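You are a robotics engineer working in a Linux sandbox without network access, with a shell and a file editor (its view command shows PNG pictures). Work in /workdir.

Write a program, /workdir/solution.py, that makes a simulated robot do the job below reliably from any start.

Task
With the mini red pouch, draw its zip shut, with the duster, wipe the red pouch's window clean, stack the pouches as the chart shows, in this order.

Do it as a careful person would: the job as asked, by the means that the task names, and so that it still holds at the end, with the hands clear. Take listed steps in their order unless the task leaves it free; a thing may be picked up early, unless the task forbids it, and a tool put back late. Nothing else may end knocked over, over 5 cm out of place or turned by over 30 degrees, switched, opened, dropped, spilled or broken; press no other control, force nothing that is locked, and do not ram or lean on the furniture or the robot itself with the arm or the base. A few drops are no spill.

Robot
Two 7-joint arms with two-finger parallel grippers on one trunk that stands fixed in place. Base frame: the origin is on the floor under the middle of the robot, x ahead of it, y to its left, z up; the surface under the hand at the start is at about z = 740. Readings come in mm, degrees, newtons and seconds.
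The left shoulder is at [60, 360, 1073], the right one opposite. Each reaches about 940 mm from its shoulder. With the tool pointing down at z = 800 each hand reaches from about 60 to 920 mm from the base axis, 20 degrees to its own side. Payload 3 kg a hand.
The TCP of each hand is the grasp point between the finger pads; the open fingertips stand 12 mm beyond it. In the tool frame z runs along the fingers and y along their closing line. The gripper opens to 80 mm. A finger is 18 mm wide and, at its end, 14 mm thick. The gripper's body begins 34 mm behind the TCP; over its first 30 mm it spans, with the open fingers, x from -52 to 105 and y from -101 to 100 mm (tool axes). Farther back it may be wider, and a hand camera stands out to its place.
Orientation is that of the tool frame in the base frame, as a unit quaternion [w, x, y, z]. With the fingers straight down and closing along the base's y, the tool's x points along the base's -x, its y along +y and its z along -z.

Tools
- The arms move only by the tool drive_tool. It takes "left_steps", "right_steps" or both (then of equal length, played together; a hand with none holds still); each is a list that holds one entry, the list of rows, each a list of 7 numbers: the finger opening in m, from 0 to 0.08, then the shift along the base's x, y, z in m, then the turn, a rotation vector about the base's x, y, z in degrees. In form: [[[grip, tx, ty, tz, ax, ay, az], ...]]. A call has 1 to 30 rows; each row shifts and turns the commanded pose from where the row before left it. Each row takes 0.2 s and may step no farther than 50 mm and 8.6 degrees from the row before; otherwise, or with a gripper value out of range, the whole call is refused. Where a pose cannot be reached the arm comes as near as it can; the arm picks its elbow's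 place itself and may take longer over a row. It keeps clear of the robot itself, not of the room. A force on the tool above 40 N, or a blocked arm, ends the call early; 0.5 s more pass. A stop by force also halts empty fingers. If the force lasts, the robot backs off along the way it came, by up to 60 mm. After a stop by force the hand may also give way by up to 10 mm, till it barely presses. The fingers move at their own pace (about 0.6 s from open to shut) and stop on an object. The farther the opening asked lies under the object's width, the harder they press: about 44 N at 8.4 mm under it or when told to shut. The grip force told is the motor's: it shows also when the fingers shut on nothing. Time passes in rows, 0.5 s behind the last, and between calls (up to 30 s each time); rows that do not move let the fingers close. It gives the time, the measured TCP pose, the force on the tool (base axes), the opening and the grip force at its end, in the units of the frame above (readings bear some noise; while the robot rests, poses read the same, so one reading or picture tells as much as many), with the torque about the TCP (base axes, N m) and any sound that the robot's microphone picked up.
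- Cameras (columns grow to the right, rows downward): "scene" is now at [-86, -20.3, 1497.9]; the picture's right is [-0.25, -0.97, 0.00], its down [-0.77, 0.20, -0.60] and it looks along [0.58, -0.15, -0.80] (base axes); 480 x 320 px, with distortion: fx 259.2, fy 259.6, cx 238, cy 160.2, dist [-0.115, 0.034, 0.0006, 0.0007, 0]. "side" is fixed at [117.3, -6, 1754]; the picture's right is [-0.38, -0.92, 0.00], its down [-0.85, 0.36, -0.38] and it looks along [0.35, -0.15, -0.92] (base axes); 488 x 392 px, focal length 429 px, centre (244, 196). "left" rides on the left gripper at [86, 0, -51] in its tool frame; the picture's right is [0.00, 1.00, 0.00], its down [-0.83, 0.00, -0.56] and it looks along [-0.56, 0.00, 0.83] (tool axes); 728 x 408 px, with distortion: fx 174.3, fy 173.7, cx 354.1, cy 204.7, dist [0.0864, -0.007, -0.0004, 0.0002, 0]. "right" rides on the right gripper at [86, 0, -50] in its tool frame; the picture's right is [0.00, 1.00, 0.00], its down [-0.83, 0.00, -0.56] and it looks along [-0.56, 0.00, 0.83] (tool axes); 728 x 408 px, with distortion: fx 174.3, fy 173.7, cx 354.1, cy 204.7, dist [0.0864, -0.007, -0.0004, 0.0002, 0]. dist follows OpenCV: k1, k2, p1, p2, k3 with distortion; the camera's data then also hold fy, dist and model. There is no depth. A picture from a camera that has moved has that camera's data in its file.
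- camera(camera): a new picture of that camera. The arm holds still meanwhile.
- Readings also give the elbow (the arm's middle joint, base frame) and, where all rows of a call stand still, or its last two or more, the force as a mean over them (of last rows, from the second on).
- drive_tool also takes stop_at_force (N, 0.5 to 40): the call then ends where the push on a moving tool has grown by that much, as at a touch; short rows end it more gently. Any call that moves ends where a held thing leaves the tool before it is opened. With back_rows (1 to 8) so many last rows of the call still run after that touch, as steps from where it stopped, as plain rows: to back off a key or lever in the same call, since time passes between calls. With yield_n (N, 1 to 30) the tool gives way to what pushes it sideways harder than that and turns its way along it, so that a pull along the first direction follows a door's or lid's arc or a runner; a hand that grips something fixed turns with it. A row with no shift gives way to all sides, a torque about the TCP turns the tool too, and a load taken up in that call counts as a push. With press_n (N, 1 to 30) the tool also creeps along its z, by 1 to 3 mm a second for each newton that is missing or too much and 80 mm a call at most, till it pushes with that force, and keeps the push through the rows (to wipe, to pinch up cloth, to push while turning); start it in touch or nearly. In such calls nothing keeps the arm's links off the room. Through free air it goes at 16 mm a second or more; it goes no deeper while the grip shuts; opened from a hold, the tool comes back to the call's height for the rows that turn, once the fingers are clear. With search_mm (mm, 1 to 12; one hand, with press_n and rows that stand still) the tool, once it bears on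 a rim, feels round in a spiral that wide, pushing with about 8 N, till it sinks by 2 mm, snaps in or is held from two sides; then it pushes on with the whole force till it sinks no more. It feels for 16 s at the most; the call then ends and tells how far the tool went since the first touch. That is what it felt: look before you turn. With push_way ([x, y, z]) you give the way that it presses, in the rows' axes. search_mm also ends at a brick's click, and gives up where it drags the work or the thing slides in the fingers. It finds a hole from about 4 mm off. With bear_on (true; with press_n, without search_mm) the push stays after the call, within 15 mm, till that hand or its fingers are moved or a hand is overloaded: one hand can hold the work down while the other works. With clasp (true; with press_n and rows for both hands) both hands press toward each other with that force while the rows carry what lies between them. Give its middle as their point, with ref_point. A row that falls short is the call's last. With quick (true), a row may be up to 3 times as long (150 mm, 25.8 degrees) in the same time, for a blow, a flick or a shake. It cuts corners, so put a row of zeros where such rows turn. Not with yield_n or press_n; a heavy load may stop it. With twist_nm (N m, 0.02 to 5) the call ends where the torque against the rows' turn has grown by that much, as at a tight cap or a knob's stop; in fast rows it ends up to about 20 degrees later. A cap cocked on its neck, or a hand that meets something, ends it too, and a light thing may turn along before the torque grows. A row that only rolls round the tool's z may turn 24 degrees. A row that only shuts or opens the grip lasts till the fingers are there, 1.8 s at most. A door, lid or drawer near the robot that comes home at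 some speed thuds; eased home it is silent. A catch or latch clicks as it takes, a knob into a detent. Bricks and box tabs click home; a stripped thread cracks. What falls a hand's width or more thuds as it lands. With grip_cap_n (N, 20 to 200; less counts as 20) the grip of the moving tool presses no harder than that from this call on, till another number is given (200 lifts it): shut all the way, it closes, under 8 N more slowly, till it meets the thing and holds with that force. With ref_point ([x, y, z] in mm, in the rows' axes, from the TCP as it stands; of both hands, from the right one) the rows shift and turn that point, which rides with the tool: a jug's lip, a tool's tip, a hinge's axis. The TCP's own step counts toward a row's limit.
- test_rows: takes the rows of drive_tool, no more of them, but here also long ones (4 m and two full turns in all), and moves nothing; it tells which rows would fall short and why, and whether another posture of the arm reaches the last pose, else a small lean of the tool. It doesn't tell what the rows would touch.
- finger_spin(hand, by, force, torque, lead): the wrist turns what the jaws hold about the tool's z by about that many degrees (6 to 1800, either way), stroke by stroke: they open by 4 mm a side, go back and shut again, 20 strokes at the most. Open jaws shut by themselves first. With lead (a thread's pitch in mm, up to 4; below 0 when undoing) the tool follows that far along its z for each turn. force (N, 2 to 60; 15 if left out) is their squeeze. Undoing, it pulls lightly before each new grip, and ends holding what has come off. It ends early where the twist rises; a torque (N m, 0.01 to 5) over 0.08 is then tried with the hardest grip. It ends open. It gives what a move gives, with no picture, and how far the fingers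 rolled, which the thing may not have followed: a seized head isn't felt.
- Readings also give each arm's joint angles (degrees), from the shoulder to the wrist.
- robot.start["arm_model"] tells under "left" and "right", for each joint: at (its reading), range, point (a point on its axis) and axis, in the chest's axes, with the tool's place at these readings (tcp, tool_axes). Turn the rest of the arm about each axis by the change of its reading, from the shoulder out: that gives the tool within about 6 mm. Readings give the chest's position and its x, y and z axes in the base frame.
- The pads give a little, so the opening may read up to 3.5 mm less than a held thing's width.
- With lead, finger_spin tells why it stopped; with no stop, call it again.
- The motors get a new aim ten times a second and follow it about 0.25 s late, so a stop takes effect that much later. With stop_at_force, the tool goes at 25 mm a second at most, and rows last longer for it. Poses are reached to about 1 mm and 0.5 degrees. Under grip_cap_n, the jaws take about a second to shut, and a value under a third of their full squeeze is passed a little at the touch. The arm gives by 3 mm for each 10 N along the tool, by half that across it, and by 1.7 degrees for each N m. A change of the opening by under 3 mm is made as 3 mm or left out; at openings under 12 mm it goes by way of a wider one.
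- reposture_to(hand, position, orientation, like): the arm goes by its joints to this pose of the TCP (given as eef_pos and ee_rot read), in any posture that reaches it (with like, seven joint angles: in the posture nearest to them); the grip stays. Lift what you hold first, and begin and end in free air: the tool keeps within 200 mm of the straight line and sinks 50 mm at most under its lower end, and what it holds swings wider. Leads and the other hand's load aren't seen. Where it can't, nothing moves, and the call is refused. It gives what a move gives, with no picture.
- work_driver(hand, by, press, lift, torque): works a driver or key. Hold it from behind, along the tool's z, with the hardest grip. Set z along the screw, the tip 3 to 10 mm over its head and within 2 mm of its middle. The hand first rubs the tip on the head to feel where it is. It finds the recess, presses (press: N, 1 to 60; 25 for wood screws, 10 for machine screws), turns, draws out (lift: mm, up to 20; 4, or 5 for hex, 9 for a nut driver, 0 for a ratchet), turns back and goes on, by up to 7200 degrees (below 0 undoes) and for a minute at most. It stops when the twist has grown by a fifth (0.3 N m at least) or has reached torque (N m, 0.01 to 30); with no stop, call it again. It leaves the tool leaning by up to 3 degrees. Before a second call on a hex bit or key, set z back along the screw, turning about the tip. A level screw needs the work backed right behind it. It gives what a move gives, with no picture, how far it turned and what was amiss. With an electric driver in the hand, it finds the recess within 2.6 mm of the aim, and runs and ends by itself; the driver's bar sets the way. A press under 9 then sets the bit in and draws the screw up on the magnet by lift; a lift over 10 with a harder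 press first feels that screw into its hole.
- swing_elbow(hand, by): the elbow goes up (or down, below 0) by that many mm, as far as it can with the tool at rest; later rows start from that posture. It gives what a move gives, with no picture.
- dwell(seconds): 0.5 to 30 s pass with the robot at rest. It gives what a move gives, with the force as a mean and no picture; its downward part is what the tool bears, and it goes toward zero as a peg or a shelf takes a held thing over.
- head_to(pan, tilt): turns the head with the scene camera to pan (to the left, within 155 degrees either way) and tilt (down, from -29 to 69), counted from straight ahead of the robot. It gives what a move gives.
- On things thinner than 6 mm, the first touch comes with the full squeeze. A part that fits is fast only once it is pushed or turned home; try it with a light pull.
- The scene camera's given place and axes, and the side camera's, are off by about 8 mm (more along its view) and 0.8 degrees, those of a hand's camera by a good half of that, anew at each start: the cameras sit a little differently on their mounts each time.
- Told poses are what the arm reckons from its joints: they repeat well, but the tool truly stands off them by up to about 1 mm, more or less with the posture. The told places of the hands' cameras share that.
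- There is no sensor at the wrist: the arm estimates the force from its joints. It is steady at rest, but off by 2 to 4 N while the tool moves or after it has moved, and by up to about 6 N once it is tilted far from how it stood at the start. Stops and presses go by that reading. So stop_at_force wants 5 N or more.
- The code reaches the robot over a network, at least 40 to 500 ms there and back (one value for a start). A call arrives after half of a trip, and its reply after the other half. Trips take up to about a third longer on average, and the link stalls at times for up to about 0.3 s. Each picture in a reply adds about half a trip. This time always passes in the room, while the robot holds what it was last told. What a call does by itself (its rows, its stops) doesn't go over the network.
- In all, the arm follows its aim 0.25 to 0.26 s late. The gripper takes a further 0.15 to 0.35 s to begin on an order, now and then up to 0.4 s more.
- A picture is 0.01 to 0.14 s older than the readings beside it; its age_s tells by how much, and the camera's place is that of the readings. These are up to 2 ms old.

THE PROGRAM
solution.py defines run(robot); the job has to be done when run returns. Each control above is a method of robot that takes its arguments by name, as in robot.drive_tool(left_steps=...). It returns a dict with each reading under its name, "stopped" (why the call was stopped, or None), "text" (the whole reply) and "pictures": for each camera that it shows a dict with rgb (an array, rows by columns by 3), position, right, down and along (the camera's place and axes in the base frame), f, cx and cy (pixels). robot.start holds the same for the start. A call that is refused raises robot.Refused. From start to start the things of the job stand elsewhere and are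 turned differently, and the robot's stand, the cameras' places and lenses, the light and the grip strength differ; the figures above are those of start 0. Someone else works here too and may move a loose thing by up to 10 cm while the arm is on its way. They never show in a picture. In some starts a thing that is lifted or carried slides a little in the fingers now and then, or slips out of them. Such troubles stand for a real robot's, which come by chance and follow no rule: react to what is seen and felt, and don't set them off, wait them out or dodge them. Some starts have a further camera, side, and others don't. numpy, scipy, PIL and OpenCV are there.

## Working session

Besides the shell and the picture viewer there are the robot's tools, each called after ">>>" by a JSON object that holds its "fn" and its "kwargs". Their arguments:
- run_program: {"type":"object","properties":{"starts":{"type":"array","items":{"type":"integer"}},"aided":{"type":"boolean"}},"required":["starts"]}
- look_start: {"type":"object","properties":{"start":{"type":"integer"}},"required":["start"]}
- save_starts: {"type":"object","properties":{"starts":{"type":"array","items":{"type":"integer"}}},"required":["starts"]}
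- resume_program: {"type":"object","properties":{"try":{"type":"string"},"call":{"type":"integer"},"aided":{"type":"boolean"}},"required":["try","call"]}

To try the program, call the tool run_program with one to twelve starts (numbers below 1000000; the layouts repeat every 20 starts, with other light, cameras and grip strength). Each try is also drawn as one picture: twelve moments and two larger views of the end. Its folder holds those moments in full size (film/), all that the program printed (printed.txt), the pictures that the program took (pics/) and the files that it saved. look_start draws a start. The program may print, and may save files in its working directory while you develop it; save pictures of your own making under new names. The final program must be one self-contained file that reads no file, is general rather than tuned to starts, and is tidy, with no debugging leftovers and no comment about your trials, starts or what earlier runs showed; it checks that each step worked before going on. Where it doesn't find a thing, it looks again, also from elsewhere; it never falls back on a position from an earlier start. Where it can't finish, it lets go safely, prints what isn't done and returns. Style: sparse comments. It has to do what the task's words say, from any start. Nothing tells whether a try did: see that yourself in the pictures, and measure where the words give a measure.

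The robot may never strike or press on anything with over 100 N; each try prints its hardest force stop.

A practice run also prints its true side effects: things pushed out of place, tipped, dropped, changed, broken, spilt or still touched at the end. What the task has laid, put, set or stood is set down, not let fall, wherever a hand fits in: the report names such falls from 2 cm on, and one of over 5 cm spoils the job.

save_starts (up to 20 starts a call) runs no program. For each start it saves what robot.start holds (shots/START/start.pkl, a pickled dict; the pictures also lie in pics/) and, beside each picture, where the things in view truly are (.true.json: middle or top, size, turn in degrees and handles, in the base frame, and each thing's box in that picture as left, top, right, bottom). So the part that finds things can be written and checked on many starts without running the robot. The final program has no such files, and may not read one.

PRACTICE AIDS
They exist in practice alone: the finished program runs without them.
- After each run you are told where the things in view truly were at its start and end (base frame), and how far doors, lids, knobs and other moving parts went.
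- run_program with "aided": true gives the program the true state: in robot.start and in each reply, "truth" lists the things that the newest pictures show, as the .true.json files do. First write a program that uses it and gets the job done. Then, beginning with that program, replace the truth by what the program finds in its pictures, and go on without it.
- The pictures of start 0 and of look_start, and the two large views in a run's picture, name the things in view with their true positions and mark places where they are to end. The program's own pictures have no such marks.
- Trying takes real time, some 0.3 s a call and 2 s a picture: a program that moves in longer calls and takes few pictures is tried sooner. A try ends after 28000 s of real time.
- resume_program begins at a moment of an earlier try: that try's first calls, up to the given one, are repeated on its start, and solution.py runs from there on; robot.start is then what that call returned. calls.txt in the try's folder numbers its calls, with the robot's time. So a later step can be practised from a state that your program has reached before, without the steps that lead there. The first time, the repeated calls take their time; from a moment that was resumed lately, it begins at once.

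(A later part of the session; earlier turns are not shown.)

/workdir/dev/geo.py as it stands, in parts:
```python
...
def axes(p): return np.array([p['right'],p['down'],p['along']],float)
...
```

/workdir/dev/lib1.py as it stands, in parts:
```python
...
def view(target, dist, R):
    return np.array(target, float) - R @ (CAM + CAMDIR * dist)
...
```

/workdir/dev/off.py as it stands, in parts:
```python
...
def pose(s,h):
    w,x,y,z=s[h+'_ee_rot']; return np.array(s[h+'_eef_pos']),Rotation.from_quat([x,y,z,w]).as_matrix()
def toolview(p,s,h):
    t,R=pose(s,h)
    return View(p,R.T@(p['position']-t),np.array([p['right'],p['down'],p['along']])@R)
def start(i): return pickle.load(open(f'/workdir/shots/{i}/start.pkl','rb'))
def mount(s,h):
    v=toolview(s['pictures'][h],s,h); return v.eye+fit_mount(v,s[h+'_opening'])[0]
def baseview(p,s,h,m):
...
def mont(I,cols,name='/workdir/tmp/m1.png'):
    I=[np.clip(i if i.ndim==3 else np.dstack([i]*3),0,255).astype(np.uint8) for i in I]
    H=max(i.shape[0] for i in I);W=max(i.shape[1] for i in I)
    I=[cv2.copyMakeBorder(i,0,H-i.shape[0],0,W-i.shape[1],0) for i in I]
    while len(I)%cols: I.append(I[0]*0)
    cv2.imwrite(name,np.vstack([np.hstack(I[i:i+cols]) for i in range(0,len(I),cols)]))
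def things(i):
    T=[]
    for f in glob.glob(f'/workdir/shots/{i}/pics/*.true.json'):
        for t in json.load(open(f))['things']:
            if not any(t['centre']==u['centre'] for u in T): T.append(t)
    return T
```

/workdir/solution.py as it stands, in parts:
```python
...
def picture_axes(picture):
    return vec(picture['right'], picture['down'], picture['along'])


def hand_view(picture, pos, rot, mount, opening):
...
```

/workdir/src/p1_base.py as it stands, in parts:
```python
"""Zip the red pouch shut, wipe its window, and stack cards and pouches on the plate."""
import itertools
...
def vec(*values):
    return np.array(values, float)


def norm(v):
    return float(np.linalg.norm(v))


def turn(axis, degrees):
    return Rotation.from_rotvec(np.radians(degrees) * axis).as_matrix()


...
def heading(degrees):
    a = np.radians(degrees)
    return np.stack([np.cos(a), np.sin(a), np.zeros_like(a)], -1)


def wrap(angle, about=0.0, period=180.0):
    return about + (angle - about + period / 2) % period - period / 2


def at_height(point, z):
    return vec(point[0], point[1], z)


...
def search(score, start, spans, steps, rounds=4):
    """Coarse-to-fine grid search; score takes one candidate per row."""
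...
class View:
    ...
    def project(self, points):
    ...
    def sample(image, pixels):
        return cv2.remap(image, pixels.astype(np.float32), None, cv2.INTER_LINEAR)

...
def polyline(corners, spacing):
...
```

```bash
cd /workdir; for s in 0 4 11; do grep -v '^        T' runs/014_start$s/printed.txt | head -34 | cut -c1-260; echo; done
```

```text
[1] t=2.8 r=3 safe l [ 439.2  400.  1049.4] a=[0 0 0] e=1.0 F=[ 0.2 -1.5  1.3] o=80.0 g=0.0 q=[  8 -29 -14 150  -8  58   0]
[1] t=2.8 r=3 safe r [ 440.2 -400.5 1050.1] a=[0 0 0] e=0.5 F=[ 0.9  0.1 -0.8] o=80.0 g=0.0 q=[-13 -28   7 150   4  58  -9]
[2] t=5.3 r=6 swing l [ 429.8    9.5 1130.1] a=[ 0 30  0] e=0.5 F=[ 0.4 -1.2  0.5] o=80.0 g=0.0 q=[ 45 -18   4 136 -30  45  67]
t: 5.3
left_eef_pos: [429.8, 9.5, 1130.1]
left_ee_rot: [0.259, 0.0, 0.966, 0.001]
left_contact_force: [0.4, -1.2, 0.5]
left_wrist_torque: [0.12, 0.05, 0.12]
left_opening: 80.0
left_gripper_force: 0.0
left_joint angles: [44.9, -18.0, 3.5, 135.9, -30.2, 45.4, 66.7]
left_elbow: [43.2, 369.8, 1398.9]
ri
[3] t=6.9 r=9 swing l [ 430.5  179.9 1130.3] a=[ 0 30  0] e=0.7 F=[ 0.6 -0.2  1.2] o=80.0 g=0.0 q=[ 30 -40   0 155 -22  40  43]
[4] t=9.4 r=12 swing l [479.7 600.2 999.2] a=[0 0 0] e=0.9 F=[-0.1 -2.   1.1] o=80.0 g=0.1 q=[-28  -6  -2 136   0  49 -30]
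[5] t=11.4 r=14 swing r [ 415.8 -139.9  904.8] a=[0 0 0] e=0.3 F=[-1.4 -0.6  1.7] o=80.0 g=0.0 q=[ 27  -4   5 153   0  32  32]
[6] t=12.9 r=17 swing r [389.9  -4.7 904.4] a=[0 0 0] e=0.7 F=[-0.2 -0.2 -0.2] o=80.0 g=0.1 q=[ 48   5  -1 140   0  35  47]
[7] t=14.3 r=19 safe r [390.2  -4.5 790.3] a=[0 0 0] e=0.6 F=[0.4 0.2 0.3] o=0.0 g=30.4 q=[ 49  22  -2 139   2  19  46]
[8] t=18.2 r=23 safe r [390.   -4.9 761.2] a=[0 0 0] e=26.2 F=[ 0.2 -0.1  1.6] o=0.0 g=30.3 q=[ 49  27  -2 138   3  16  45] STOP stopped in row 17 (right hand): the force on the tool changed by as much as was asked; the commanded pose now lies on the row's lin
t: 18.2
left_eef_pos: [479.8, 600.0, 1000.4]
left_ee_rot: [-0.001, 0.001, 1.0, 0.0]
left_contact_force: [-0.4, -1.5, 0.9]
left_wrist_torque: [0.17, -0.21, -0.09]
left_opening: 80.0
left_gripper_force:
[9] t=19.4 r=26 safe r [390.   -4.8 761.2] a=[0 0 0] e=0.1 F=[0.4 0.1 1.3] o=0.0 g=30.2 q=[ 49  27  -2 138   3  16  45]
[10] t=20.2 r=27 safe r [389.8  -5.2 770.7] a=[0 0 0] e=0.6 F=[-1.   0.2 -0.2] o=0.0 g=29.5 q=[ 49  25  -2 138   2  17  45]
[11] t=22.7 r=30 safe r [390.2  -4.9 761.1] a=[0 0 0] e=26.1 F=[-0.5  0.5  2. ] o=0.0 g=29.9 q=[ 49  27  -2 138   2  16  45] STOP stopped in row 9 (right hand): the force on the tool changed by as much as was asked; the commanded pose now lies on the row's lin
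t: 22.7
left_eef_pos: [479.8, 600.0, 1000.4]
left_ee_rot: [-0.001, 0.001, 1.0, 0.0]
left_contact_force: [-0.2, -1.0, 1.5]
left_wrist_torque: [0.1, -0.17, -0.06]

[1] t=2.0 r=2 safe l [ 439.9  400.2 1049.6] a=[0 0 0] e=0.7 F=[ 2.4 -1.8 -2.1] o=80.0 g=0.1 q=[  6 -28 -12 150  -6  58  -1]
[1] t=2.0 r=2 safe r [ 440.  -400.  1049.5] a=[0 0 0] e=0.5 F=[ 0.   0.8 -0.7] o=80.0 g=0.1 q=[ -8 -28   2 150   1  58  -7]
[2] t=4.0 r=4 swing l [ 630.2   59.6 1129.1] a=[ 0 30  0] e=1.0 F=[ 0.5  0.9 -0.3] o=80.0 g=0.0 q=[ 38   3  -8 115 -24  38  45]
t: 4.0
left_eef_pos: [630.2, 59.6, 1129.1]
left_ee_rot: [0.26, 0.0, 0.966, 0.002]
left_contact_force: [0.5, 0.9, -0.3]
left_wrist_torque: [-0.27, 0.1, 0.1]
left_opening: 80.0
left_gripper_force: 0.0
left_joint angles: [38.2, 3.0, -8.4, 114.9, -23.5, 38.0, 45.4]
left_elbow: [144.9, 309.1, 1383.9]
rig
[3] t=5.8 r=6 swing l [ 629.6  230.2 1130.4] a=[ 0 30  0] e=0.8 F=[1.5 0.6 0.9] o=80.0 g=0.1 q=[ 16  -8  -2 129 -14  31  24]
[4] t=8.7 r=10 swing l [480.5 599.2 999.9] a=[0 0 0] e=0.9 F=[ 2.4 -1.9 -1.1] o=80.0 g=0.0 q=[-26  -6  -4 136   0  49 -29]
[5] t=11.3 r=13 swing r [616.3 -90.  904.5] a=[0 0 0] e=0.6 F=[0.  0.8 0.7] o=80.0 g=0.1 q=[ 28  24  -3 112   2  44  25]
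[6] t=13.3 r=15 swing r [590.8  43.9 905.1] a=[0 0 0] e=1.4 F=[-0.4  1.   1.8] o=80.0 g=0.0 q=[ 43  31  -7 100   5  49  34]
[7] t=15.8 r=17 safe r [589.8  45.1 789.9] a=[0 0 0] e=0.3 F=[ 0.6  0.8 -0.2] o=0.0 g=33.5 q=[42 43 -5 98  6 38 34]
[8] t=19.9 r=22 safe r [590.   45.2 761.2] a=[0 0 0] e=26.2 F=[-0.4  1.1  1.8] o=0.0 g=32.8 q=[42 47 -5 97  6 36 34] STOP stopped in row 17 (right hand): the force on the tool changed by as much as was asked; the commanded pose now lies on the row's line, as f
t: 19.9
left_eef_pos: [480.9, 599.2, 1000.0]
left_ee_rot: [-0.001, 0.001, 1.0, 0.0]
left_contact_force: [0.6, -2.6, -1.0]
left_wrist_torque: [0.29, 0.11, 0.04]
left_opening: 80.0
left_gripper_force: 0
[9] t=21.2 r=25 safe r [590.1  45.2 761.2] a=[0 0 0] e=0.1 F=[-0.4  1.1  1.7] o=0.0 g=33.3 q=[42 47 -5 97  6 36 34]
[10] t=22.2 r=27 safe r [589.9  45.1 771.6] a=[0 0 0] e=0.4 F=[0.6 1.2 0.9] o=0.0 g=33.2 q=[42 46 -5 98  6 37 34]
[11] t=24.8 r=30 safe r [590.2  45.2 761.4] a=[0 0 0] e=26.4 F=[-1.   0.5  1.5] o=0.0 g=33.4 q=[42 47 -5 97  6 36 34] STOP stopped in row 10 (right hand): the force on the tool changed by as much as was asked; the commanded pose now lies on the row's line, as 
t: 24.8
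left_eef_pos: [480.9, 599.2, 1000.0]
left_ee_rot: [-0.001, 0.001, 1.0, 0.0]
left_contact_force: [0.5, -2.7, -0.9]
left_wrist_torque: [0.31, 0.1, 0.04]

[1] t=3.3 r=4 safe l [ 441.   398.6 1050.1] a=[0 0 0] e=1.7 F=[-0.6  2.6 -0.1] o=80.1 g=0.0 q=[  8 -28 -13 150  -7  58   0]
[1] t=3.3 r=4 safe r [ 440.4 -399.2 1050. ] a=[0 0 0] e=0.9 F=[ 0.7  0.5 -1.3] o=80.1 g=0.1 q=[-42 -33  34 149  20  61 -23]
[2] t=6.4 r=7 swing l [ 580.3  -39.9 1130.7] a=[ 0 30  0] e=0.8 F=[-2.2  2.9 -0.6] o=80.1 g=0.0 q=[ 65   7 -25 110 -24  43  55]
t: 6.4
left_eef_pos: [580.3, -39.9, 1130.7]
left_ee_rot: [0.259, -0.001, 0.966, 0.0]
left_contact_force: [-2.2, 2.9, -0.6]
left_wrist_torque: [-0.26, -0.07, -0.15]
left_opening: 80.1
left_gripper_force: 0.0
left_joint angles: [64.9, 6.6, -25.0, 109.9, -24.1, 43.3, 55.4]
left_elbow: [138.9, 273.9, 13
[3] t=8.3 r=11 swing l [ 579.4  130.7 1130. ] a=[ 0 30  0] e=0.9 F=[-1.4  1.4 -1.1] o=80.1 g=0.1 q=[ 25 -10   0 131 -23  34  41]
[4] t=10.7 r=14 swing l [ 479.7  600.  1000. ] a=[0 0 0] e=0.6 F=[0.9 2.6 0.2] o=80.1 g=0.1 q=[-28  -6  -2 137   0  49 -30]
[5] t=13.4 r=18 swing r [ 566.6 -189.9  904.9] a=[0 0 0] e=0.9 F=[ 1.6 -0.5  0.4] o=80.1 g=0.0 q=[ 26  12  -8 130   3  38  16]
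[6] t=14.6 r=19 swing r [539.4 -54.4 904.5] a=[0 0 0] e=1.0 F=[ 1.   0.8 -0.7] o=80.1 g=0.0 q=[ 35  17  -3 123   1  41  32]
[7] t=15.8 r=21 safe r [539.7 -54.7 790. ] a=[0 0 0] e=0.5 F=[1.4 0.5 0.1] o=0.0 g=19.3 q=[ 34  31  -2 122   2  27  31]
[8] t=19.7 r=25 safe r [539.6 -54.5 761.5] a=[0 0 0] e=26.5 F=[1.8 0.4 0.1] o=0.0 g=19.5 q=[ 34  35  -2 121   2  24  31] STOP stopped in row 17 (right hand): the force on the tool changed by as much as was asked; the commanded pose now lies on the row's line, 
t: 19.7
left_eef_pos: [479.9, 600.3, 999.6]
left_ee_rot: [0.002, -0.001, 1.0, 0.0]
left_contact_force: [-1.4, 0.8, -0.2]
left_wrist_torque: [-0.13, -0.08, 0.02]
left_opening: 80.1
left_gripper_force: 
[9] t=20.9 r=28 safe r [539.7 -54.4 761.5] a=[0 0 0] e=0.2 F=[1.7 0.5 0.1] o=0.0 g=19.4 q=[ 34  35  -2 121   2  24  31]
[10] t=21.7 r=29 safe r [539.3 -54.7 770.9] a=[0 0 0] e=0.7 F=[ 1.1  0.7 -0.5] o=0.0 g=19.4 q=[ 34  34  -2 122   2  25  32]
[11] t=24.3 r=32 safe r [540.1 -54.7 761.5] a=[0 0 0] e=26.5 F=[ 0.6  0.4 -0.7] o=0.0 g=20.1 q=[ 34  35  -2 121   2  24  31] STOP stopped in row 10 (right hand): the force on the tool changed by as much as was asked; the commanded pose now lies on the row's li
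t: 24.3
left_eef_pos: [479.9, 600.3, 999.6]
left_ee_rot: [0.002, -0.001, 1.0, 0.0]
left_contact_force: [-1.7, 1.1, -1.3]
left_wrist_torque: [-0.18, -0.08, 0.04]
left_opening: 80.1
```

```bash
cd /workdir; cat > src/p2_find.py <<'E'


# ---------------------------------------------------------------- finding things

class Thing(namedtuple('Thing', 'pos yaw', defaults=(0.0,))):
    """The middle of a thing's top, and the heading of its short axis."""

    def at(self, x, y, z=0.0):
        return self.pos + turn(Z, self.yaw) @ vec(x, y, z)


def apart(a, b):
    return norm((a - b)[:2])


def placed(points, poses):
    """Points turned and shifted by each row of x, y, yaw."""
    ahead, left = heading(poses[:, 2:]), heading(poses[:, 2:] + 90)
    return points[:, :1] * ahead + points[:, 1:2] * left + points[:, 2:] * Z + poses[:, None] * (1, 1, 0)


def disc(size):
    return cv2.getStructuringElement(cv2.MORPH_ELLIPSE, (int(size) | 1,) * 2)


def hull(mask):
    outline = cv2.convexHull(cv2.findNonZero(mask.astype(np.uint8)))
    return cv2.fillConvexPoly(np.zeros(mask.shape, np.uint8), outline, 1) > 0


class Plan:
    """A view redrawn square on, as if all that it shows lay in one plane, and sorted by colour."""

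    def __init__(self, view, middle, half, cell=1.0, axes=(X, Y), wall=np.inf):
        rows, columns = (np.arange(-h, h + cell, cell) for h in half)
        self.points = middle + rows[:, None, None] * axes[0] + columns[:, None] * axes[1]
        self.view, self.cell = view, cell
        pixels = view.project(self.points)
        self.seen = (view.sample(view.free, pixels) > 0.99) & (self.points[..., 0] < wall)
        r, g, b = np.moveaxis(view.sample(view.log, pixels), 2, 0)
        tan = self.seen & (r - b > 0.24) & (r - g < 0.36) & (g - b > 0.1)
        self.warm, self.light = r - b - 0.37, g - 5.0
        if tan.any():
            wood = tan & (g >= np.percentile(g[tan], 90) - 0.3)
            self.warm, self.light = r - b - np.median((r - b)[wood]), g - np.median(g[wood])
        warm, light = self.warm, self.light
        self.colours = {
            'red': (r - g > 0.45) & (b - g > -0.12),
            'blue': (b - r > 0.4) & (b - g > 0.1),
            'tan': tan,
            'wood': (abs(warm) < 0.15) & (r - g < 0.3) & (light > -0.45),
            'brown': tan & (light < -0.5),
            'white': (abs(warm + 0.38) < 0.18) & (light > -0.17),
            'grey': (abs(warm + 0.28) < 0.12) & (abs(light + 0.45) < 0.35),
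        }

    def morph(self, mask, how, size):
        return cv2.morphologyEx(mask.astype(np.uint8), how, disc(size / self.cell)) > 0

    def blobs(self, colour, least, fill=0, trim=0, within=True):
        """Patches of a colour with at least that area, the largest first."""
        mask = self.morph(self.colours[colour] & self.seen & within, cv2.MORPH_CLOSE, fill)
        labels, _ = ndimage.label(self.morph(mask, cv2.MORPH_OPEN, trim))
        areas = np.bincount(labels.ravel())[1:] * self.cell ** 2
        return [labels == i + 1 for i in np.argsort(-areas) if areas[i] >= least]

    def middle(self, blob):
        return self.points[blob].mean(axis=0)

    def oblong(self, blob):
        points = self.points[blob]
        (x, y), (a, b), angle = cv2.minAreaRect(points[:, :2].astype(np.float32))
        return Thing(vec(x, y, points[0, 2]), wrap(angle + 90 * (a > b)))


def find_layout(view, table):
    """Rough places of the board and of everything on it, from afar."""
    plan = Plan(view, vec(650, 0, table + 20), (500, 850), 3.0)
    reds = plan.blobs('red', 5000, 12, 12)
    for wood in plan.blobs('wood', 40000, trim=12):
        board = hull(wood)
        red = [blob for blob in reds if board[blob].mean() > 0.6]
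        if red:
            near = plan.morph(board, cv2.MORPH_DILATE, 60)
            found = {
                'board': [board], 'red': red,
                'blue': plan.blobs('blue', 4000, 0, 30, near),
                'duster': plan.blobs('grey', 2500, 6, 36, board),
                'plate': plan.blobs('white', 8000, 6, 36, near),
                'rack': plan.blobs('brown', 3000, 15, 30, near),
            }
            return {name: [plan.oblong(blob) for blob in blobs] for name, blobs in found.items()}
    return {}
E
cat >> dev/off.py <<'E'
exec(open('/workdir/src/p2_find.py').read()); exec(open('/workdir/src/p3_arm.py').read())
def load(f):
    p=pickle.load(open(f,'rb')); c=p['cam']
    if c=='scene': v=View(p,vec(*p['position']),picture_axes(p))
    else: v=hand_view(p,*pose(p['read'],c),p['mount'],p['read'][c+'_opening'])
    v.truth=p['truth'] or []; v.name=f.split('runs/')[-1]; v.p=p
    return v
def tr(v,n): return [t for t in v.truth if n in t['name']]
def label(im,t):
    im=np.ascontiguousarray(np.clip(im,0,255).astype(np.uint8)); cv2.putText(im,t,(3,12),0,0.42,(0,255,255),1); return im
def planimg(pl): return pl.view.sample(pl.view.rgb[...,::-1].copy(),pl.view.project(pl.points))
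def draw(v,pts,im=None,col=(0,255,0),s=1):
    im=np.ascontiguousarray(v.rgb[...,::-1].astype(np.uint8)) if im is None else im
    for u in v.project(np.array(pts)): cv2.circle(im,tuple(np.round(u*s+(s-1)/2).astype(int).tolist()),0,col,-1)
    return im
E
cat > tmp/t1.py <<'E'
exec(open('/workdir/dev/off.py').read())
def rep(name,v,T):
    t0=time.time(); L=find_layout(v,740); s=f'{name} {time.time()-t0:.2f}s '
    for k,n in (('board','board'),('red','red pouch'),('blue','blue'),('duster','duster'),('plate','plate'),('rack','card')):
        C=[np.array(t['centre']) for t in T if n in t['name']]
        if k=='rack' and C: C=[np.mean(C,0)]
        s+=f' {k}:'
        for th in L.get(k,[]):
            if C: c=min(C,key=lambda c:apart(c,th.pos)); s+='(%d,%d,%d)'%(*(th.pos-c)[:2],th.yaw)
    print(s)
for f in sorted(glob.glob('/workdir/runs/013*/*head.pkl')): v=load(f); rep(v.name,v,v.truth)
for i in range(20):
    p=start(i)['pictures']['scene']; rep(i,View(p,vec(*p['position']),picture_axes(p)),things(i))
E
python tmp/t1.py
```

```text
013_start0/002_head.pkl 0.04s  board:(-14,11,0) red:(9,7,0) blue:(2,7,0)(1,10,0)(-37,-3,18) duster:(-5,18,-90) plate:(-7,11,0) rack:(-47,17,-6)
013_start1/002_head.pkl 0.03s  board:(5,-1,0) red:(24,0,0) blue:(15,5,0)(21,4,0)(-21,-6,17) duster:(13,1,0) plate:(-4,-1,3) rack:(-27,-7,40)
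013_start9/002_head.pkl 0.03s  board: red:(15,2,0) blue:(9,9,0)(12,3,0) duster:(-6,-1,-90) plate:(2,-3,0) rack:(24,-40,79)
0 0.03s  board:(-14,11,0) red:(9,7,0) blue:(2,7,0)(1,10,0)(-37,-3,18) duster:(-4,18,-90) plate:(-9,11,0) rack:(-55,7,45)
1 0.03s  board:(5,-1,0) red:(24,-2,0) blue:(15,4,0)(-2,-1,13)(-22,-6,11) duster:(13,1,0) plate:(-8,-2,4) rack:(-25,-4,33)
2 0.03s  board:(53,-6,0) red:(30,-7,0) blue:(23,0,0)(31,-4,0)(-12,-14,18) duster:(17,-4,-90) plate:(24,-9,0) rack:(41,-48,66)
3 0.03s  board:(-23,22,0) red:(-3,17,0) blue:(-13,21,0)(-7,23,0)(-51,11,18) duster:(-12,26,-90) plate:(-19,22,-72) rack:(-56,25,-5)
4 0.03s  board:(44,0,0) red:(30,1,0) blue:(21,5,0)(26,4,0)(-16,-8,18) duster:(12,8,-90) plate:(16,0,0)(-159,-121,0) rack:(34,-30,72)
5 0.03s  board:(14,2,0) red:(31,3,0) blue:(19,12,0)(19,9,3)(-13,2,18) duster:(22,-2,-90) plate:(27,1,0) rack:(-8,-19,54)
6 0.03s  board:(-21,22,0) red:(2,21,0) blue:(-3,24,0)(-10,23,0)(-40,12,18) duster:(1,31,38) plate:(-21,24,-8) rack:(-48,19,-17)
7 0.03s  board:(27,11,0) red:(10,9,0) blue:(1,12,0)(-4,12,0)(-37,1,16) duster:(-5,18,-90) plate:(-3,13,9) rack:(19,-25,77)
8 0.03s  board:(-26,6,0) red:(17,4,0) blue:(10,8,0)(0,8,0)(-30,-2,12) duster:(3,8,-90) plate:(2,5,-45) rack:(-49,-6,-30)
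9 0.03s  board:(27,0,0) red:(15,2,0) blue:(8,9,0)(-16,14,-79) duster: plate:(2,1,0)(-176,-126,0) rack:(25,-42,78)
10 0.03s  board:(13,3,0) red:(-2,2,0) blue:(-11,8,0)(-5,7,0)(-49,-4,18) duster:(-17,5,-90) plate:(-16,3,0) rack:(2,-30,66)
11 0.03s  board:(-5,-12,0) red:(18,-17,0) blue:(11,-11,0)(16,-11,0)(-27,-22,17) duster:(2,-10,-90) plate:(6,-15,0) rack:(-35,-38,-45)
12 0.03s  board:(-18,-2,0) red:(4,-3,0) blue:(-4,-3,0)(-4,0,0)(-45,-14,18) duster:(-8,6,-90) plate:(-27,1,0) rack:(-51,11,3)
13 0.03s  board:(-13,23,0) red:(8,18,0) blue:(1,22,0)(1,24,3)(-39,12,18) duster:(-3,27,-90) plate:(-4,23,0) rack:(-44,10,45)
14 0.03s  board:(45,-6,0) red:(28,-9,0) blue:(21,-1,0)(26,-4,0)(-15,-13,18) duster:(13,-1,-90) plate:(17,-6,0) rack:(36,-41,66)
15 0.03s  board:(-25,2,0) red:(0,2,0) blue:(-5,-1,0)(-8,2,0)(-48,-14,17) duster:(-15,9,0) plate:(-18,4,0) rack:(-57,4,45)
16 0.03s  board:(2,-5,0) red:(22,-2,1) blue:(11,-1,2)(16,0,6)(-26,-14,19) duster:(14,-2,-90) plate:(13,-3,0) rack:(-15,-15,52)
17 0.03s  board:(15,-3,0) red:(0,-4,0) blue:(-5,2,0)(-1,0,0)(-43,-12,18) duster:(-13,-2,-90) plate:(-9,-4,0) rack:(11,-40,76)
18 0.03s  board:(-30,-3,0) red:(-7,-2,0) blue:(-15,0,0)(-12,1,2)(-56,-10,19) duster:(-19,0,-90) plate:(-24,-1,0) rack:(-56,-14,56)
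19 0.03s  board:(-12,1,0) red:(-23,2,0) blue:(-35,0,0)(-36,5,2)(-79,-10,18) duster:(-32,9,0) plate:(-40,7,0) rack:(-15,-21,78)
```

```bash
cd /workdir; cat > tmp/t2.py <<'E'
exec(open('/workdir/dev/off.py').read())
def colourmap(pl):
    im=np.zeros(pl.seen.shape+(3,),np.uint8)
    for k,c in (('wood',(90,160,200)),('brown',(20,60,100)),('white',(255,255,255)),('grey',(0,200,0)),('red',(0,0,255)),('blue',(255,100,0))): im[pl.colours[k]&pl.seen]=c
    return im
V=[load('/workdir/runs/013_start9/002_head.pkl')]
for i in (4,19):
    p=start(i)['pictures']['scene']; V.append(View(p,vec(*p['position']),picture_axes(p)))
I=[]
for v in V:
    pl=Plan(v, vec(650, 0, 760), (500, 850), 3.0); I+=[planimg(pl)[::-1,::-1],colourmap(pl)[::-1,::-1]]
mont(I,2)
E
sed -n '/^def colourmap/,/return im/p' tmp/t2.py >> dev/off.py; python tmp/t2.py
```

```text
(no output)
```

View /workdir/tmp/m1.png

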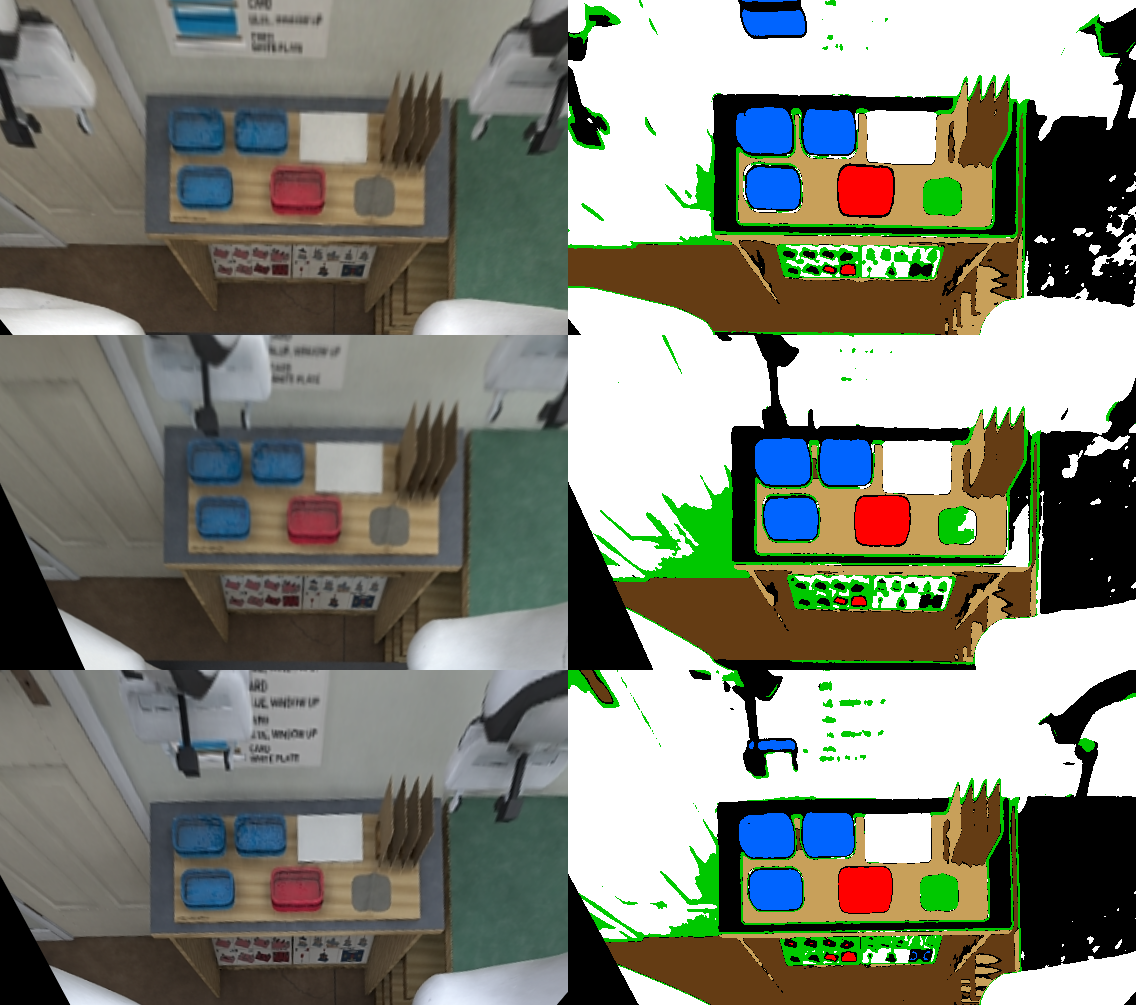

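```bash
cd /workdir; python - <<'E'
s=open('src/p2_find.py').read()
i=s.index('def find_layout')
s=s[:i]+'''def find_layout(view, table, wall):
    """Rough places of everything on the board that bears the red pouch, from afar."""
    plan = Plan(view, vec(650, 0, table + 20), (500, 850), 3.0, wall=wall - 25)
    reds = plan.blobs('red', 5000, 12, 12)
    for wood in plan.blobs('wood', 40000, trim=12):
        board = wood.any(axis=1)[:, None] & wood.any(axis=0)
        red = [blob for blob in reds if board[blob].mean() > 0.6]
        if red:
            near = plan.morph(board, cv2.MORPH_DILATE, 120)
            found = {
                'board': [board], 'red': red[:1],
                'blue': plan.blobs('blue', 6000, 0, 60, near),
                'duster': plan.blobs('grey', 2500, 6, 36, board)[:1],
                'plate': plan.blobs('white', 14000, 0, 75, near)[:1],
                'rack': plan.blobs('brown', 4000, 15, 45, board)[:1],
            }
            return {name: [plan.oblong(blob) for blob in blobs] for name, blobs in found.items()}
    return {}


def chart_bar(view, x):
    """Where the line of sight to the chart's red bar crosses the upright plane at x."""
    plan = Plan(view, vec(x, view.eye[1], 1100), (270, 700), 2.0, (Z, Y))
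    blue = plan.morph(plan.colours['blue'], cv2.MORPH_DILATE, 60)
    bars = [blob for blob in plan.blobs('red', 600, 14) if blue[blob].any()]
    return plan.middle(bars[0]) if bars else None


def crossing(eyes, points):
    ways = [(point - eye) / norm(point - eye) for eye, point in zip(eyes, points)]
    across = [np.eye(3) - np.outer(way, way) for way in ways]
    return np.linalg.solve(sum(across), sum(a @ eye for a, eye in zip(across, eyes)))


def read_chart(view, bar, floor):
    """The layers from the bottom up: coloured bars are pouches, thin tan ones cards."""
    plan = Plan(view, at_height(bar, floor + 270), (230, 45), 1.0, (Z, Y))
    layers = []
    for name, colour, fill, least in (('blue', 'blue', 9, 20), ('red', 'red', 9, 20), ('card', 'tan', 3, 2)):
        share = (plan.colours[colour] & plan.seen).sum(axis=1) / np.maximum(plan.seen.sum(axis=1), 20)
        bands, _ = ndimage.label(ndimage.binary_closing(share > 0.4, np.ones(fill)))
        layers += [(band.start, name) for band, in ndimage.find_objects(bands) if band.stop - band.start >= least]
    return [name for _, name in sorted(layers)]


POUCH, CORNER, THICK = vec(49.5, 73), 24.0, {'red': 36.0, 'blue': 24.5, 'card': 2.0}
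PLATE, CARD = vec(72.5, 100, 8), vec(55, 80)


def fit_pouch(plan, blob, top, thick):
    """Matches how far the patch reaches in each direction with the outline of a pouch."""
    eye, angles = plan.view.eye, np.arange(0.0, 360, 10)
    rim = blob & ~ndimage.binary_erosion(blob)
    reach = (plan.points[rim] - eye) @ heading(angles).T
    clear = plan.morph(plan.seen, cv2.MORPH_ERODE, 16)[rim][reach.argmax(axis=0)]
    reach, drop = reach.max(axis=0), eye[2] - plan.points[0, 0, 2]

    def score(poses):
        model = abs(heading(angles - poses[:, 2:])[..., :2]) @ (POUCH - CORNER) + CORNER
        model = model + (poses * (1, 1, 0) - eye) @ heading(angles).T
        model = np.max([(model - inset) * drop / (eye[2] - top + depth * thick)
                        for depth, inset in ((0.05, 2.0), (0.35, 0.0), (0.95, 1.0))], axis=0)
        return (clear / (1 + ((model - reach) / 3) ** 2)).mean(axis=1)

    guess = plan.oblong(blob)
    (x, y, yaw), quality = search(score, (*guess.pos[:2], guess.yaw), (24, 24, 24), (4, 4, 4))
    return Thing(vec(x, y, top), yaw), quality


def find_pouches(view, colour, near, wall):
    plan = Plan(view, near - Z * 12, (220, 240), wall=wall - 5)
    fits = [fit_pouch(plan, blob, near[2], THICK[colour]) for blob in plan.blobs(colour, 4000, 13)]
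    return sorted(fits, key=lambda fit: apart(fit[0].pos, near))


def fit_sheet(view, guess, half):
    """The outline of a flat oblong that is coloured like the guess's middle."""
    patch = Plan(view, guess.pos, (25, 25), 5.0).points
    image = view.log - np.median(view.sample(view.log, view.project(patch)), axis=(0, 1))
    unlike = np.sqrt(image[..., 1] ** 2 + 9 * (image[..., 0] - image[..., 2]) ** 2)
    a, b = half[:2]
    points, ways = polyline(vec((a, b, 0), (-a, b, 0), (-a, -b, 0), (a, -b, 0), (a, b, 0)), 8)
    points = points + Z * guess.pos[2]

    def score(poses, gap):
        outside, inside, seen = view.across(unlike, placed(points, poses), placed(ways, poses * Z), gap)
        return (np.tanh((outside - inside) / (0.1 + inside)) * seen).mean(axis=1)

    pose, quality = search(lambda p: score(p, -3.0), (*guess.pos[:2], guess.yaw), (36, 45, 21), (3, 3, 3), 2)
    x, y, yaw = search(lambda p: score(p, -1.0), pose, (3, 3, 2), (1, 1, 1), 2)[0]
    return Thing(vec(x, y, guess.pos[2]), yaw), quality


def fit_upright(view, guess, spans):
    """The light cut edges of a card that stands in the rack."""
    points, ways = polyline(vec((-CARD[1], 0, -80), (-CARD[1], 0, 0), (CARD[1], 0, 0)) + Z * guess.pos[2], 6)
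    green = np.ascontiguousarray(view.log[..., 1])
    ridge = np.tanh(5 * cv2.morphologyEx(green, cv2.MORPH_TOPHAT, disc(9))) * view.free

    def score(poses, image):
        return view.sample(image, view.project(placed(points, poses))).mean(axis=1)

    wide = cv2.GaussianBlur(ridge, (0, 0), 1.5)
    pose, _ = search(lambda p: score(p, wide), (*guess.pos[:2], guess.yaw), spans, (3, 2, 2), 1)
    (x, y, yaw), quality = search(lambda p: score(p, ridge), pose, (4, 2, 2), (1, 0.5, 0.5), 2)
    return Thing(vec(x, y, guess.pos[2]), yaw), quality
'''
s=s.replace("(abs(light + 0.45) < 0.35)","(abs(light + 0.45) < 0.4)")
open('src/p2_find.py','w').write(s)
E
sed -i 's/L=find_layout(v,740)/L=find_layout(v,740,[t for t in T if "red pouch" in t["name"]][0]["centre"][0]+323)/' tmp/t1.py; python tmp/t1.py
cat > tmp/t3.py <<'E'
exec(open('/workdir/dev/off.py').read())
BX={0:(455,-140),1:(505,-90),9:(655,-40)}
for s,(bx,by) in BX.items():
    g=lambda n: load(glob.glob(f'/workdir/runs/013_start{s}/*_{n}.pkl')[0])
    wall=bx+235
    h=g('head'); print('head bar',chart_bar(h,wall-80))
    V=[g('chart0'),g('chart1')]; t0=time.time(); P=[chart_bar(v,wall-80) for v in V]; bar=crossing([v.eye for v in V],P); print(s,'bar',bar-(bx,by,0),[' '.join(read_chart(v,bar,749)) for v in V],time.time()-t0)
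    for n,c,o in (('red','red',(-85,0)),('pull0','red',(-85,0)),('over','red',(-85,0)),('blue2l','blue',(90,295)),('blue3','blue',(90,108)),('blue1','blue',(-75,270)),('plate0','blue',(90,108)),('over','blue',(90,108))):
        v=g(n); near=vec(bx+o[0],by+o[1],749+THICK[c]); t0=time.time()
        print('  ',n,c,[(np.round((t.pos-near)[:2],1).tolist(),round(float(t.yaw),1),round(q,2)) for t,q in find_pouches(v,c,near,wall)],round(time.time()-t0,2))
    for k in range(4):
        v=g(f'plate{k}'); t0=time.time()
        if k==0: t=tr(v,'plate')[0]; half=PLATE
        else:
            t=[c for c in tr(v,'card') if c['tilt']<10 or c['tilt']>170]; half=CARD
            if not t: continue
            t=max(t,key=lambda c:c['centre'][2])
        c=at_height(t['centre'],t['foot_top_z'][1]); th,q=fit_sheet(v,Thing(c+(12,-15,0),5),half); print('   sheet',k,(th.pos-c)[:2],wrap(th.yaw-t['yaw']-90),round(q,2),round(time.time()-t0,2))
    for n in ('card0a','card1a','card2a','card0b','plate0','plate2','plate3','over','duster'):
        try: v=g(n)
        except IndexError: continue
        t0=time.time(); th,q=fit_upright(v,Thing(vec(bx+90,by-290,859)),(60,110,4))
        C=[np.array(c['centre']) for c in tr(v,'card') if 60<c['tilt']<120]
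        if C: c=min(C,key=lambda c:apart(c,th.pos)); print('   up',n,(th.pos-c)[:2],c[1]-by,th.yaw,round(q,2),round(time.time()-t0,2))
E
python tmp/t3.py
```

```text
013_start0/002_head.pkl 0.04s  board:(-14,11,0) red:(9,7,0) blue:(4,9,0)(1,10,0)(2,7,0) duster:(-5,19,-90) plate:(-9,13,0) rack:(0,-3,-90)
013_start1/002_head.pkl 0.03s  board:(4,-1,0) red:(24,0,0) blue:(26,10,0)(24,4,0)(15,5,0) duster:(12,1,-90) plate:(0,0,0) rack:(21,-5,-90)
013_start9/002_head.pkl 0.03s  board: red:(15,2,0) blue:(17,11,0)(12,3,0)(9,8,0) duster:(-6,-1,-90) plate:(2,-3,0) rack:(35,-23,-90)
0 0.03s  board:(-14,11,0) red:(9,7,0) blue:(4,9,0)(2,10,0)(2,7,0) duster:(-5,18,-90) plate:(-9,11,0) rack:(1,-1,-90)
1 0.03s  board:(4,-1,0) red:(24,-2,0) blue:(24,10,0)(24,4,0)(15,4,0) duster:(12,1,-90) plate:(0,0,0) rack:(22,-3,-90)
2 0.03s  board:(25,-6,0) red:(30,-7,0) blue:(34,-1,0)(32,-4,0)(23,0,0) duster:(15,-6,-90) plate:(24,-9,0) rack:(43,-29,-90)
3 0.03s  board:(-25,22,0) red:(-3,17,0) blue:(-8,25,0)(-7,23,0)(-13,21,0) duster:(-13,24,-90) plate:(-11,24,-73) rack:(-8,5,-90)
4 0.03s  board:(23,0,0) red:(30,1,0) blue:(29,6,0)(27,4,0)(21,5,0) duster:(12,5,-90) plate:(16,0,0) rack:(41,-14,-90)
5 0.03s  board:(15,1,0) red:(31,3,0) blue:(31,17,0)(19,12,0)(18,11,0) duster:(22,-1,-90) plate:(27,0,0) rack:(38,-21,-90)
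6 0.03s  board:(10,22,0) red:(2,21,0) blue:(-3,24,0)(-6,26,0)(-12,25,-9) duster:(-14,26,-90) plate:(-13,24,-11) rack:(10,7,-90)
7 0.03s  board:(15,11,0) red:(10,9,0) blue:(1,12,0)(4,14,0)(-4,12,0) duster:(-6,16,-90) plate:(-4,12,9) rack:(25,-7,-90)
8 0.03s  board:(-26,6,0) red:(17,4,0) blue:(14,8,0)(10,8,0)(14,9,0) duster:(2,8,-90) plate:(4,5,-45) rack:(-12,-12,-90)
9 0.03s  board:(14,0,0) red:(15,2,0) blue:(8,9,0)(-7,23,-22) duster:(-6,0,-90) plate:(2,-3,0) rack:(32,-23,-90)
10 0.03s  board:(8,3,0) red:(-2,2,0) blue:(-3,10,0)(-5,7,0)(-11,8,0) duster:(-19,4,-90) plate:(-16,3,0) rack:(16,-11,-90)
11 0.03s  board:(-5,-12,0) red:(18,-17,0) blue:(16,-11,0)(11,-11,0)(16,-11,0) duster:(2,-10,-90) plate:(6,-15,0) rack:(15,-38,-90)
12 0.03s  board:(-18,-2,0) red:(4,-3,0) blue:(-4,-1,0)(-4,-2,0)(-4,-3,0) duster:(-9,4,-90) plate:(-6,1,3) rack:(-2,-13,-90)
13 0.03s  board:(-13,23,0) red:(8,18,0) blue:(6,27,0)(4,24,0)(1,22,0) duster:(-3,25,-90) plate:(-4,23,0) rack:(2,6,-90)
14 0.03s  board:(26,-6,0) red:(28,-9,0) blue:(29,-1,0)(27,-4,0)(21,-1,0) duster:(13,-1,-90) plate:(17,-6,0) rack:(42,-25,-90)
15 0.03s  board:(-25,3,0) red:(0,2,0) blue:(-8,0,0)(-8,2,0)(-5,-1,0) duster:(-15,9,0) plate:(-18,4,0) rack:(-14,0,-90)
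16 0.03s  board:(4,-6,0) red:(22,-2,1) blue:(19,1,0)(22,0,0)(11,-1,2) duster:(12,-1,-90) plate:(13,-3,0) rack:(22,-6,-90)
17 0.03s  board:(12,-3,0) red:(0,-4,0) blue:(2,2,0)(-1,0,0)(-5,2,0) duster:(-13,-2,-90) plate:(-9,-4,0) rack:(22,-22,-90)
18 0.03s  board:(-30,-3,0) red:(-7,-2,0) blue:(-11,5,0)(-15,0,0)(-12,1,2) duster:(-20,2,-90) plate:(-24,0,0) rack:(-16,-14,-90)
19 0.04s  board:(-11,0,0) red:(-23,2,0) blue:(-38,4,0)(-36,5,0)(-35,0,0) duster:(-32,8,0) plate:(-40,7,0) rack:(-9,-9,-90)
head bar [ 610.     85.51 1075.17]
0 bar [ 242.5   234.61 1026.33] ['blue blue blue card red', 'blue blue blue card red'] 0.055451154708862305
   red red [([-2.5, 6.0], -5.5, 0.46)] 0.03
   pull0 red [([-0.5, -8.5], 6.0, 0.48)] 0.03
   over red [([-2.5, -9.5], -5.0, 0.47)] 0.02
   blue2l blue [([1.5, -3.0], -4.5, 0.52), ([-159.5, -18.5], 1.0, 0.57), ([0.0, -178.0], -0.5, 0.6)] 0.03Traceback (most recent call last):
  File "/workdir/tmp/t3.py", line 9, in <module>
    v=g(n); near=vec(bx+o[0],by+o[1],749+THICK[c]); t0=time.time()
  File "/workdir/tmp/t3.py", line 4, in <lambda>
    g=lambda n: load(glob.glob(f'/workdir/runs/013_start{s}/*_{n}.pkl')[0])
                     ~~~~~~~~~~~~~~~~~~~~~~~~~~~~~~~~~~~~~~~~~~~~~~~~~~^^^
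IndexError: list index out of range
```

```bash
cd /workdir; cat > tmp/t4.py <<'E'
exec(open('/workdir/dev/off.py').read())
BX={0:(455,-140),1:(505,-90),9:(655,-40)}
I=[]
for s,(bx,by) in BX.items():
    g=lambda n: load(glob.glob(f'/workdir/runs/013_start{s}/*_{n}.pkl')[0])
    v=g('red'); near=vec(bx-85,by,785); pl=Plan(v,near-Z*12,(110,120),0.6)
    b=pl.blobs('red',4000,13)
    I+=[planimg(pl)[::-1,::-1],(colourmap(pl)*(0.5+0.5*b[0][...,None]))[::-1,::-1]]
    v=g('chart0'); pl=Plan(v,vec(bx+238,by+235,950),(130,100),0.65,(Z,Y)); I+=[planimg(pl)[::-1,::-1]]
mont(I,3)
E
python tmp/t4.py
```

```text
(no output)
```

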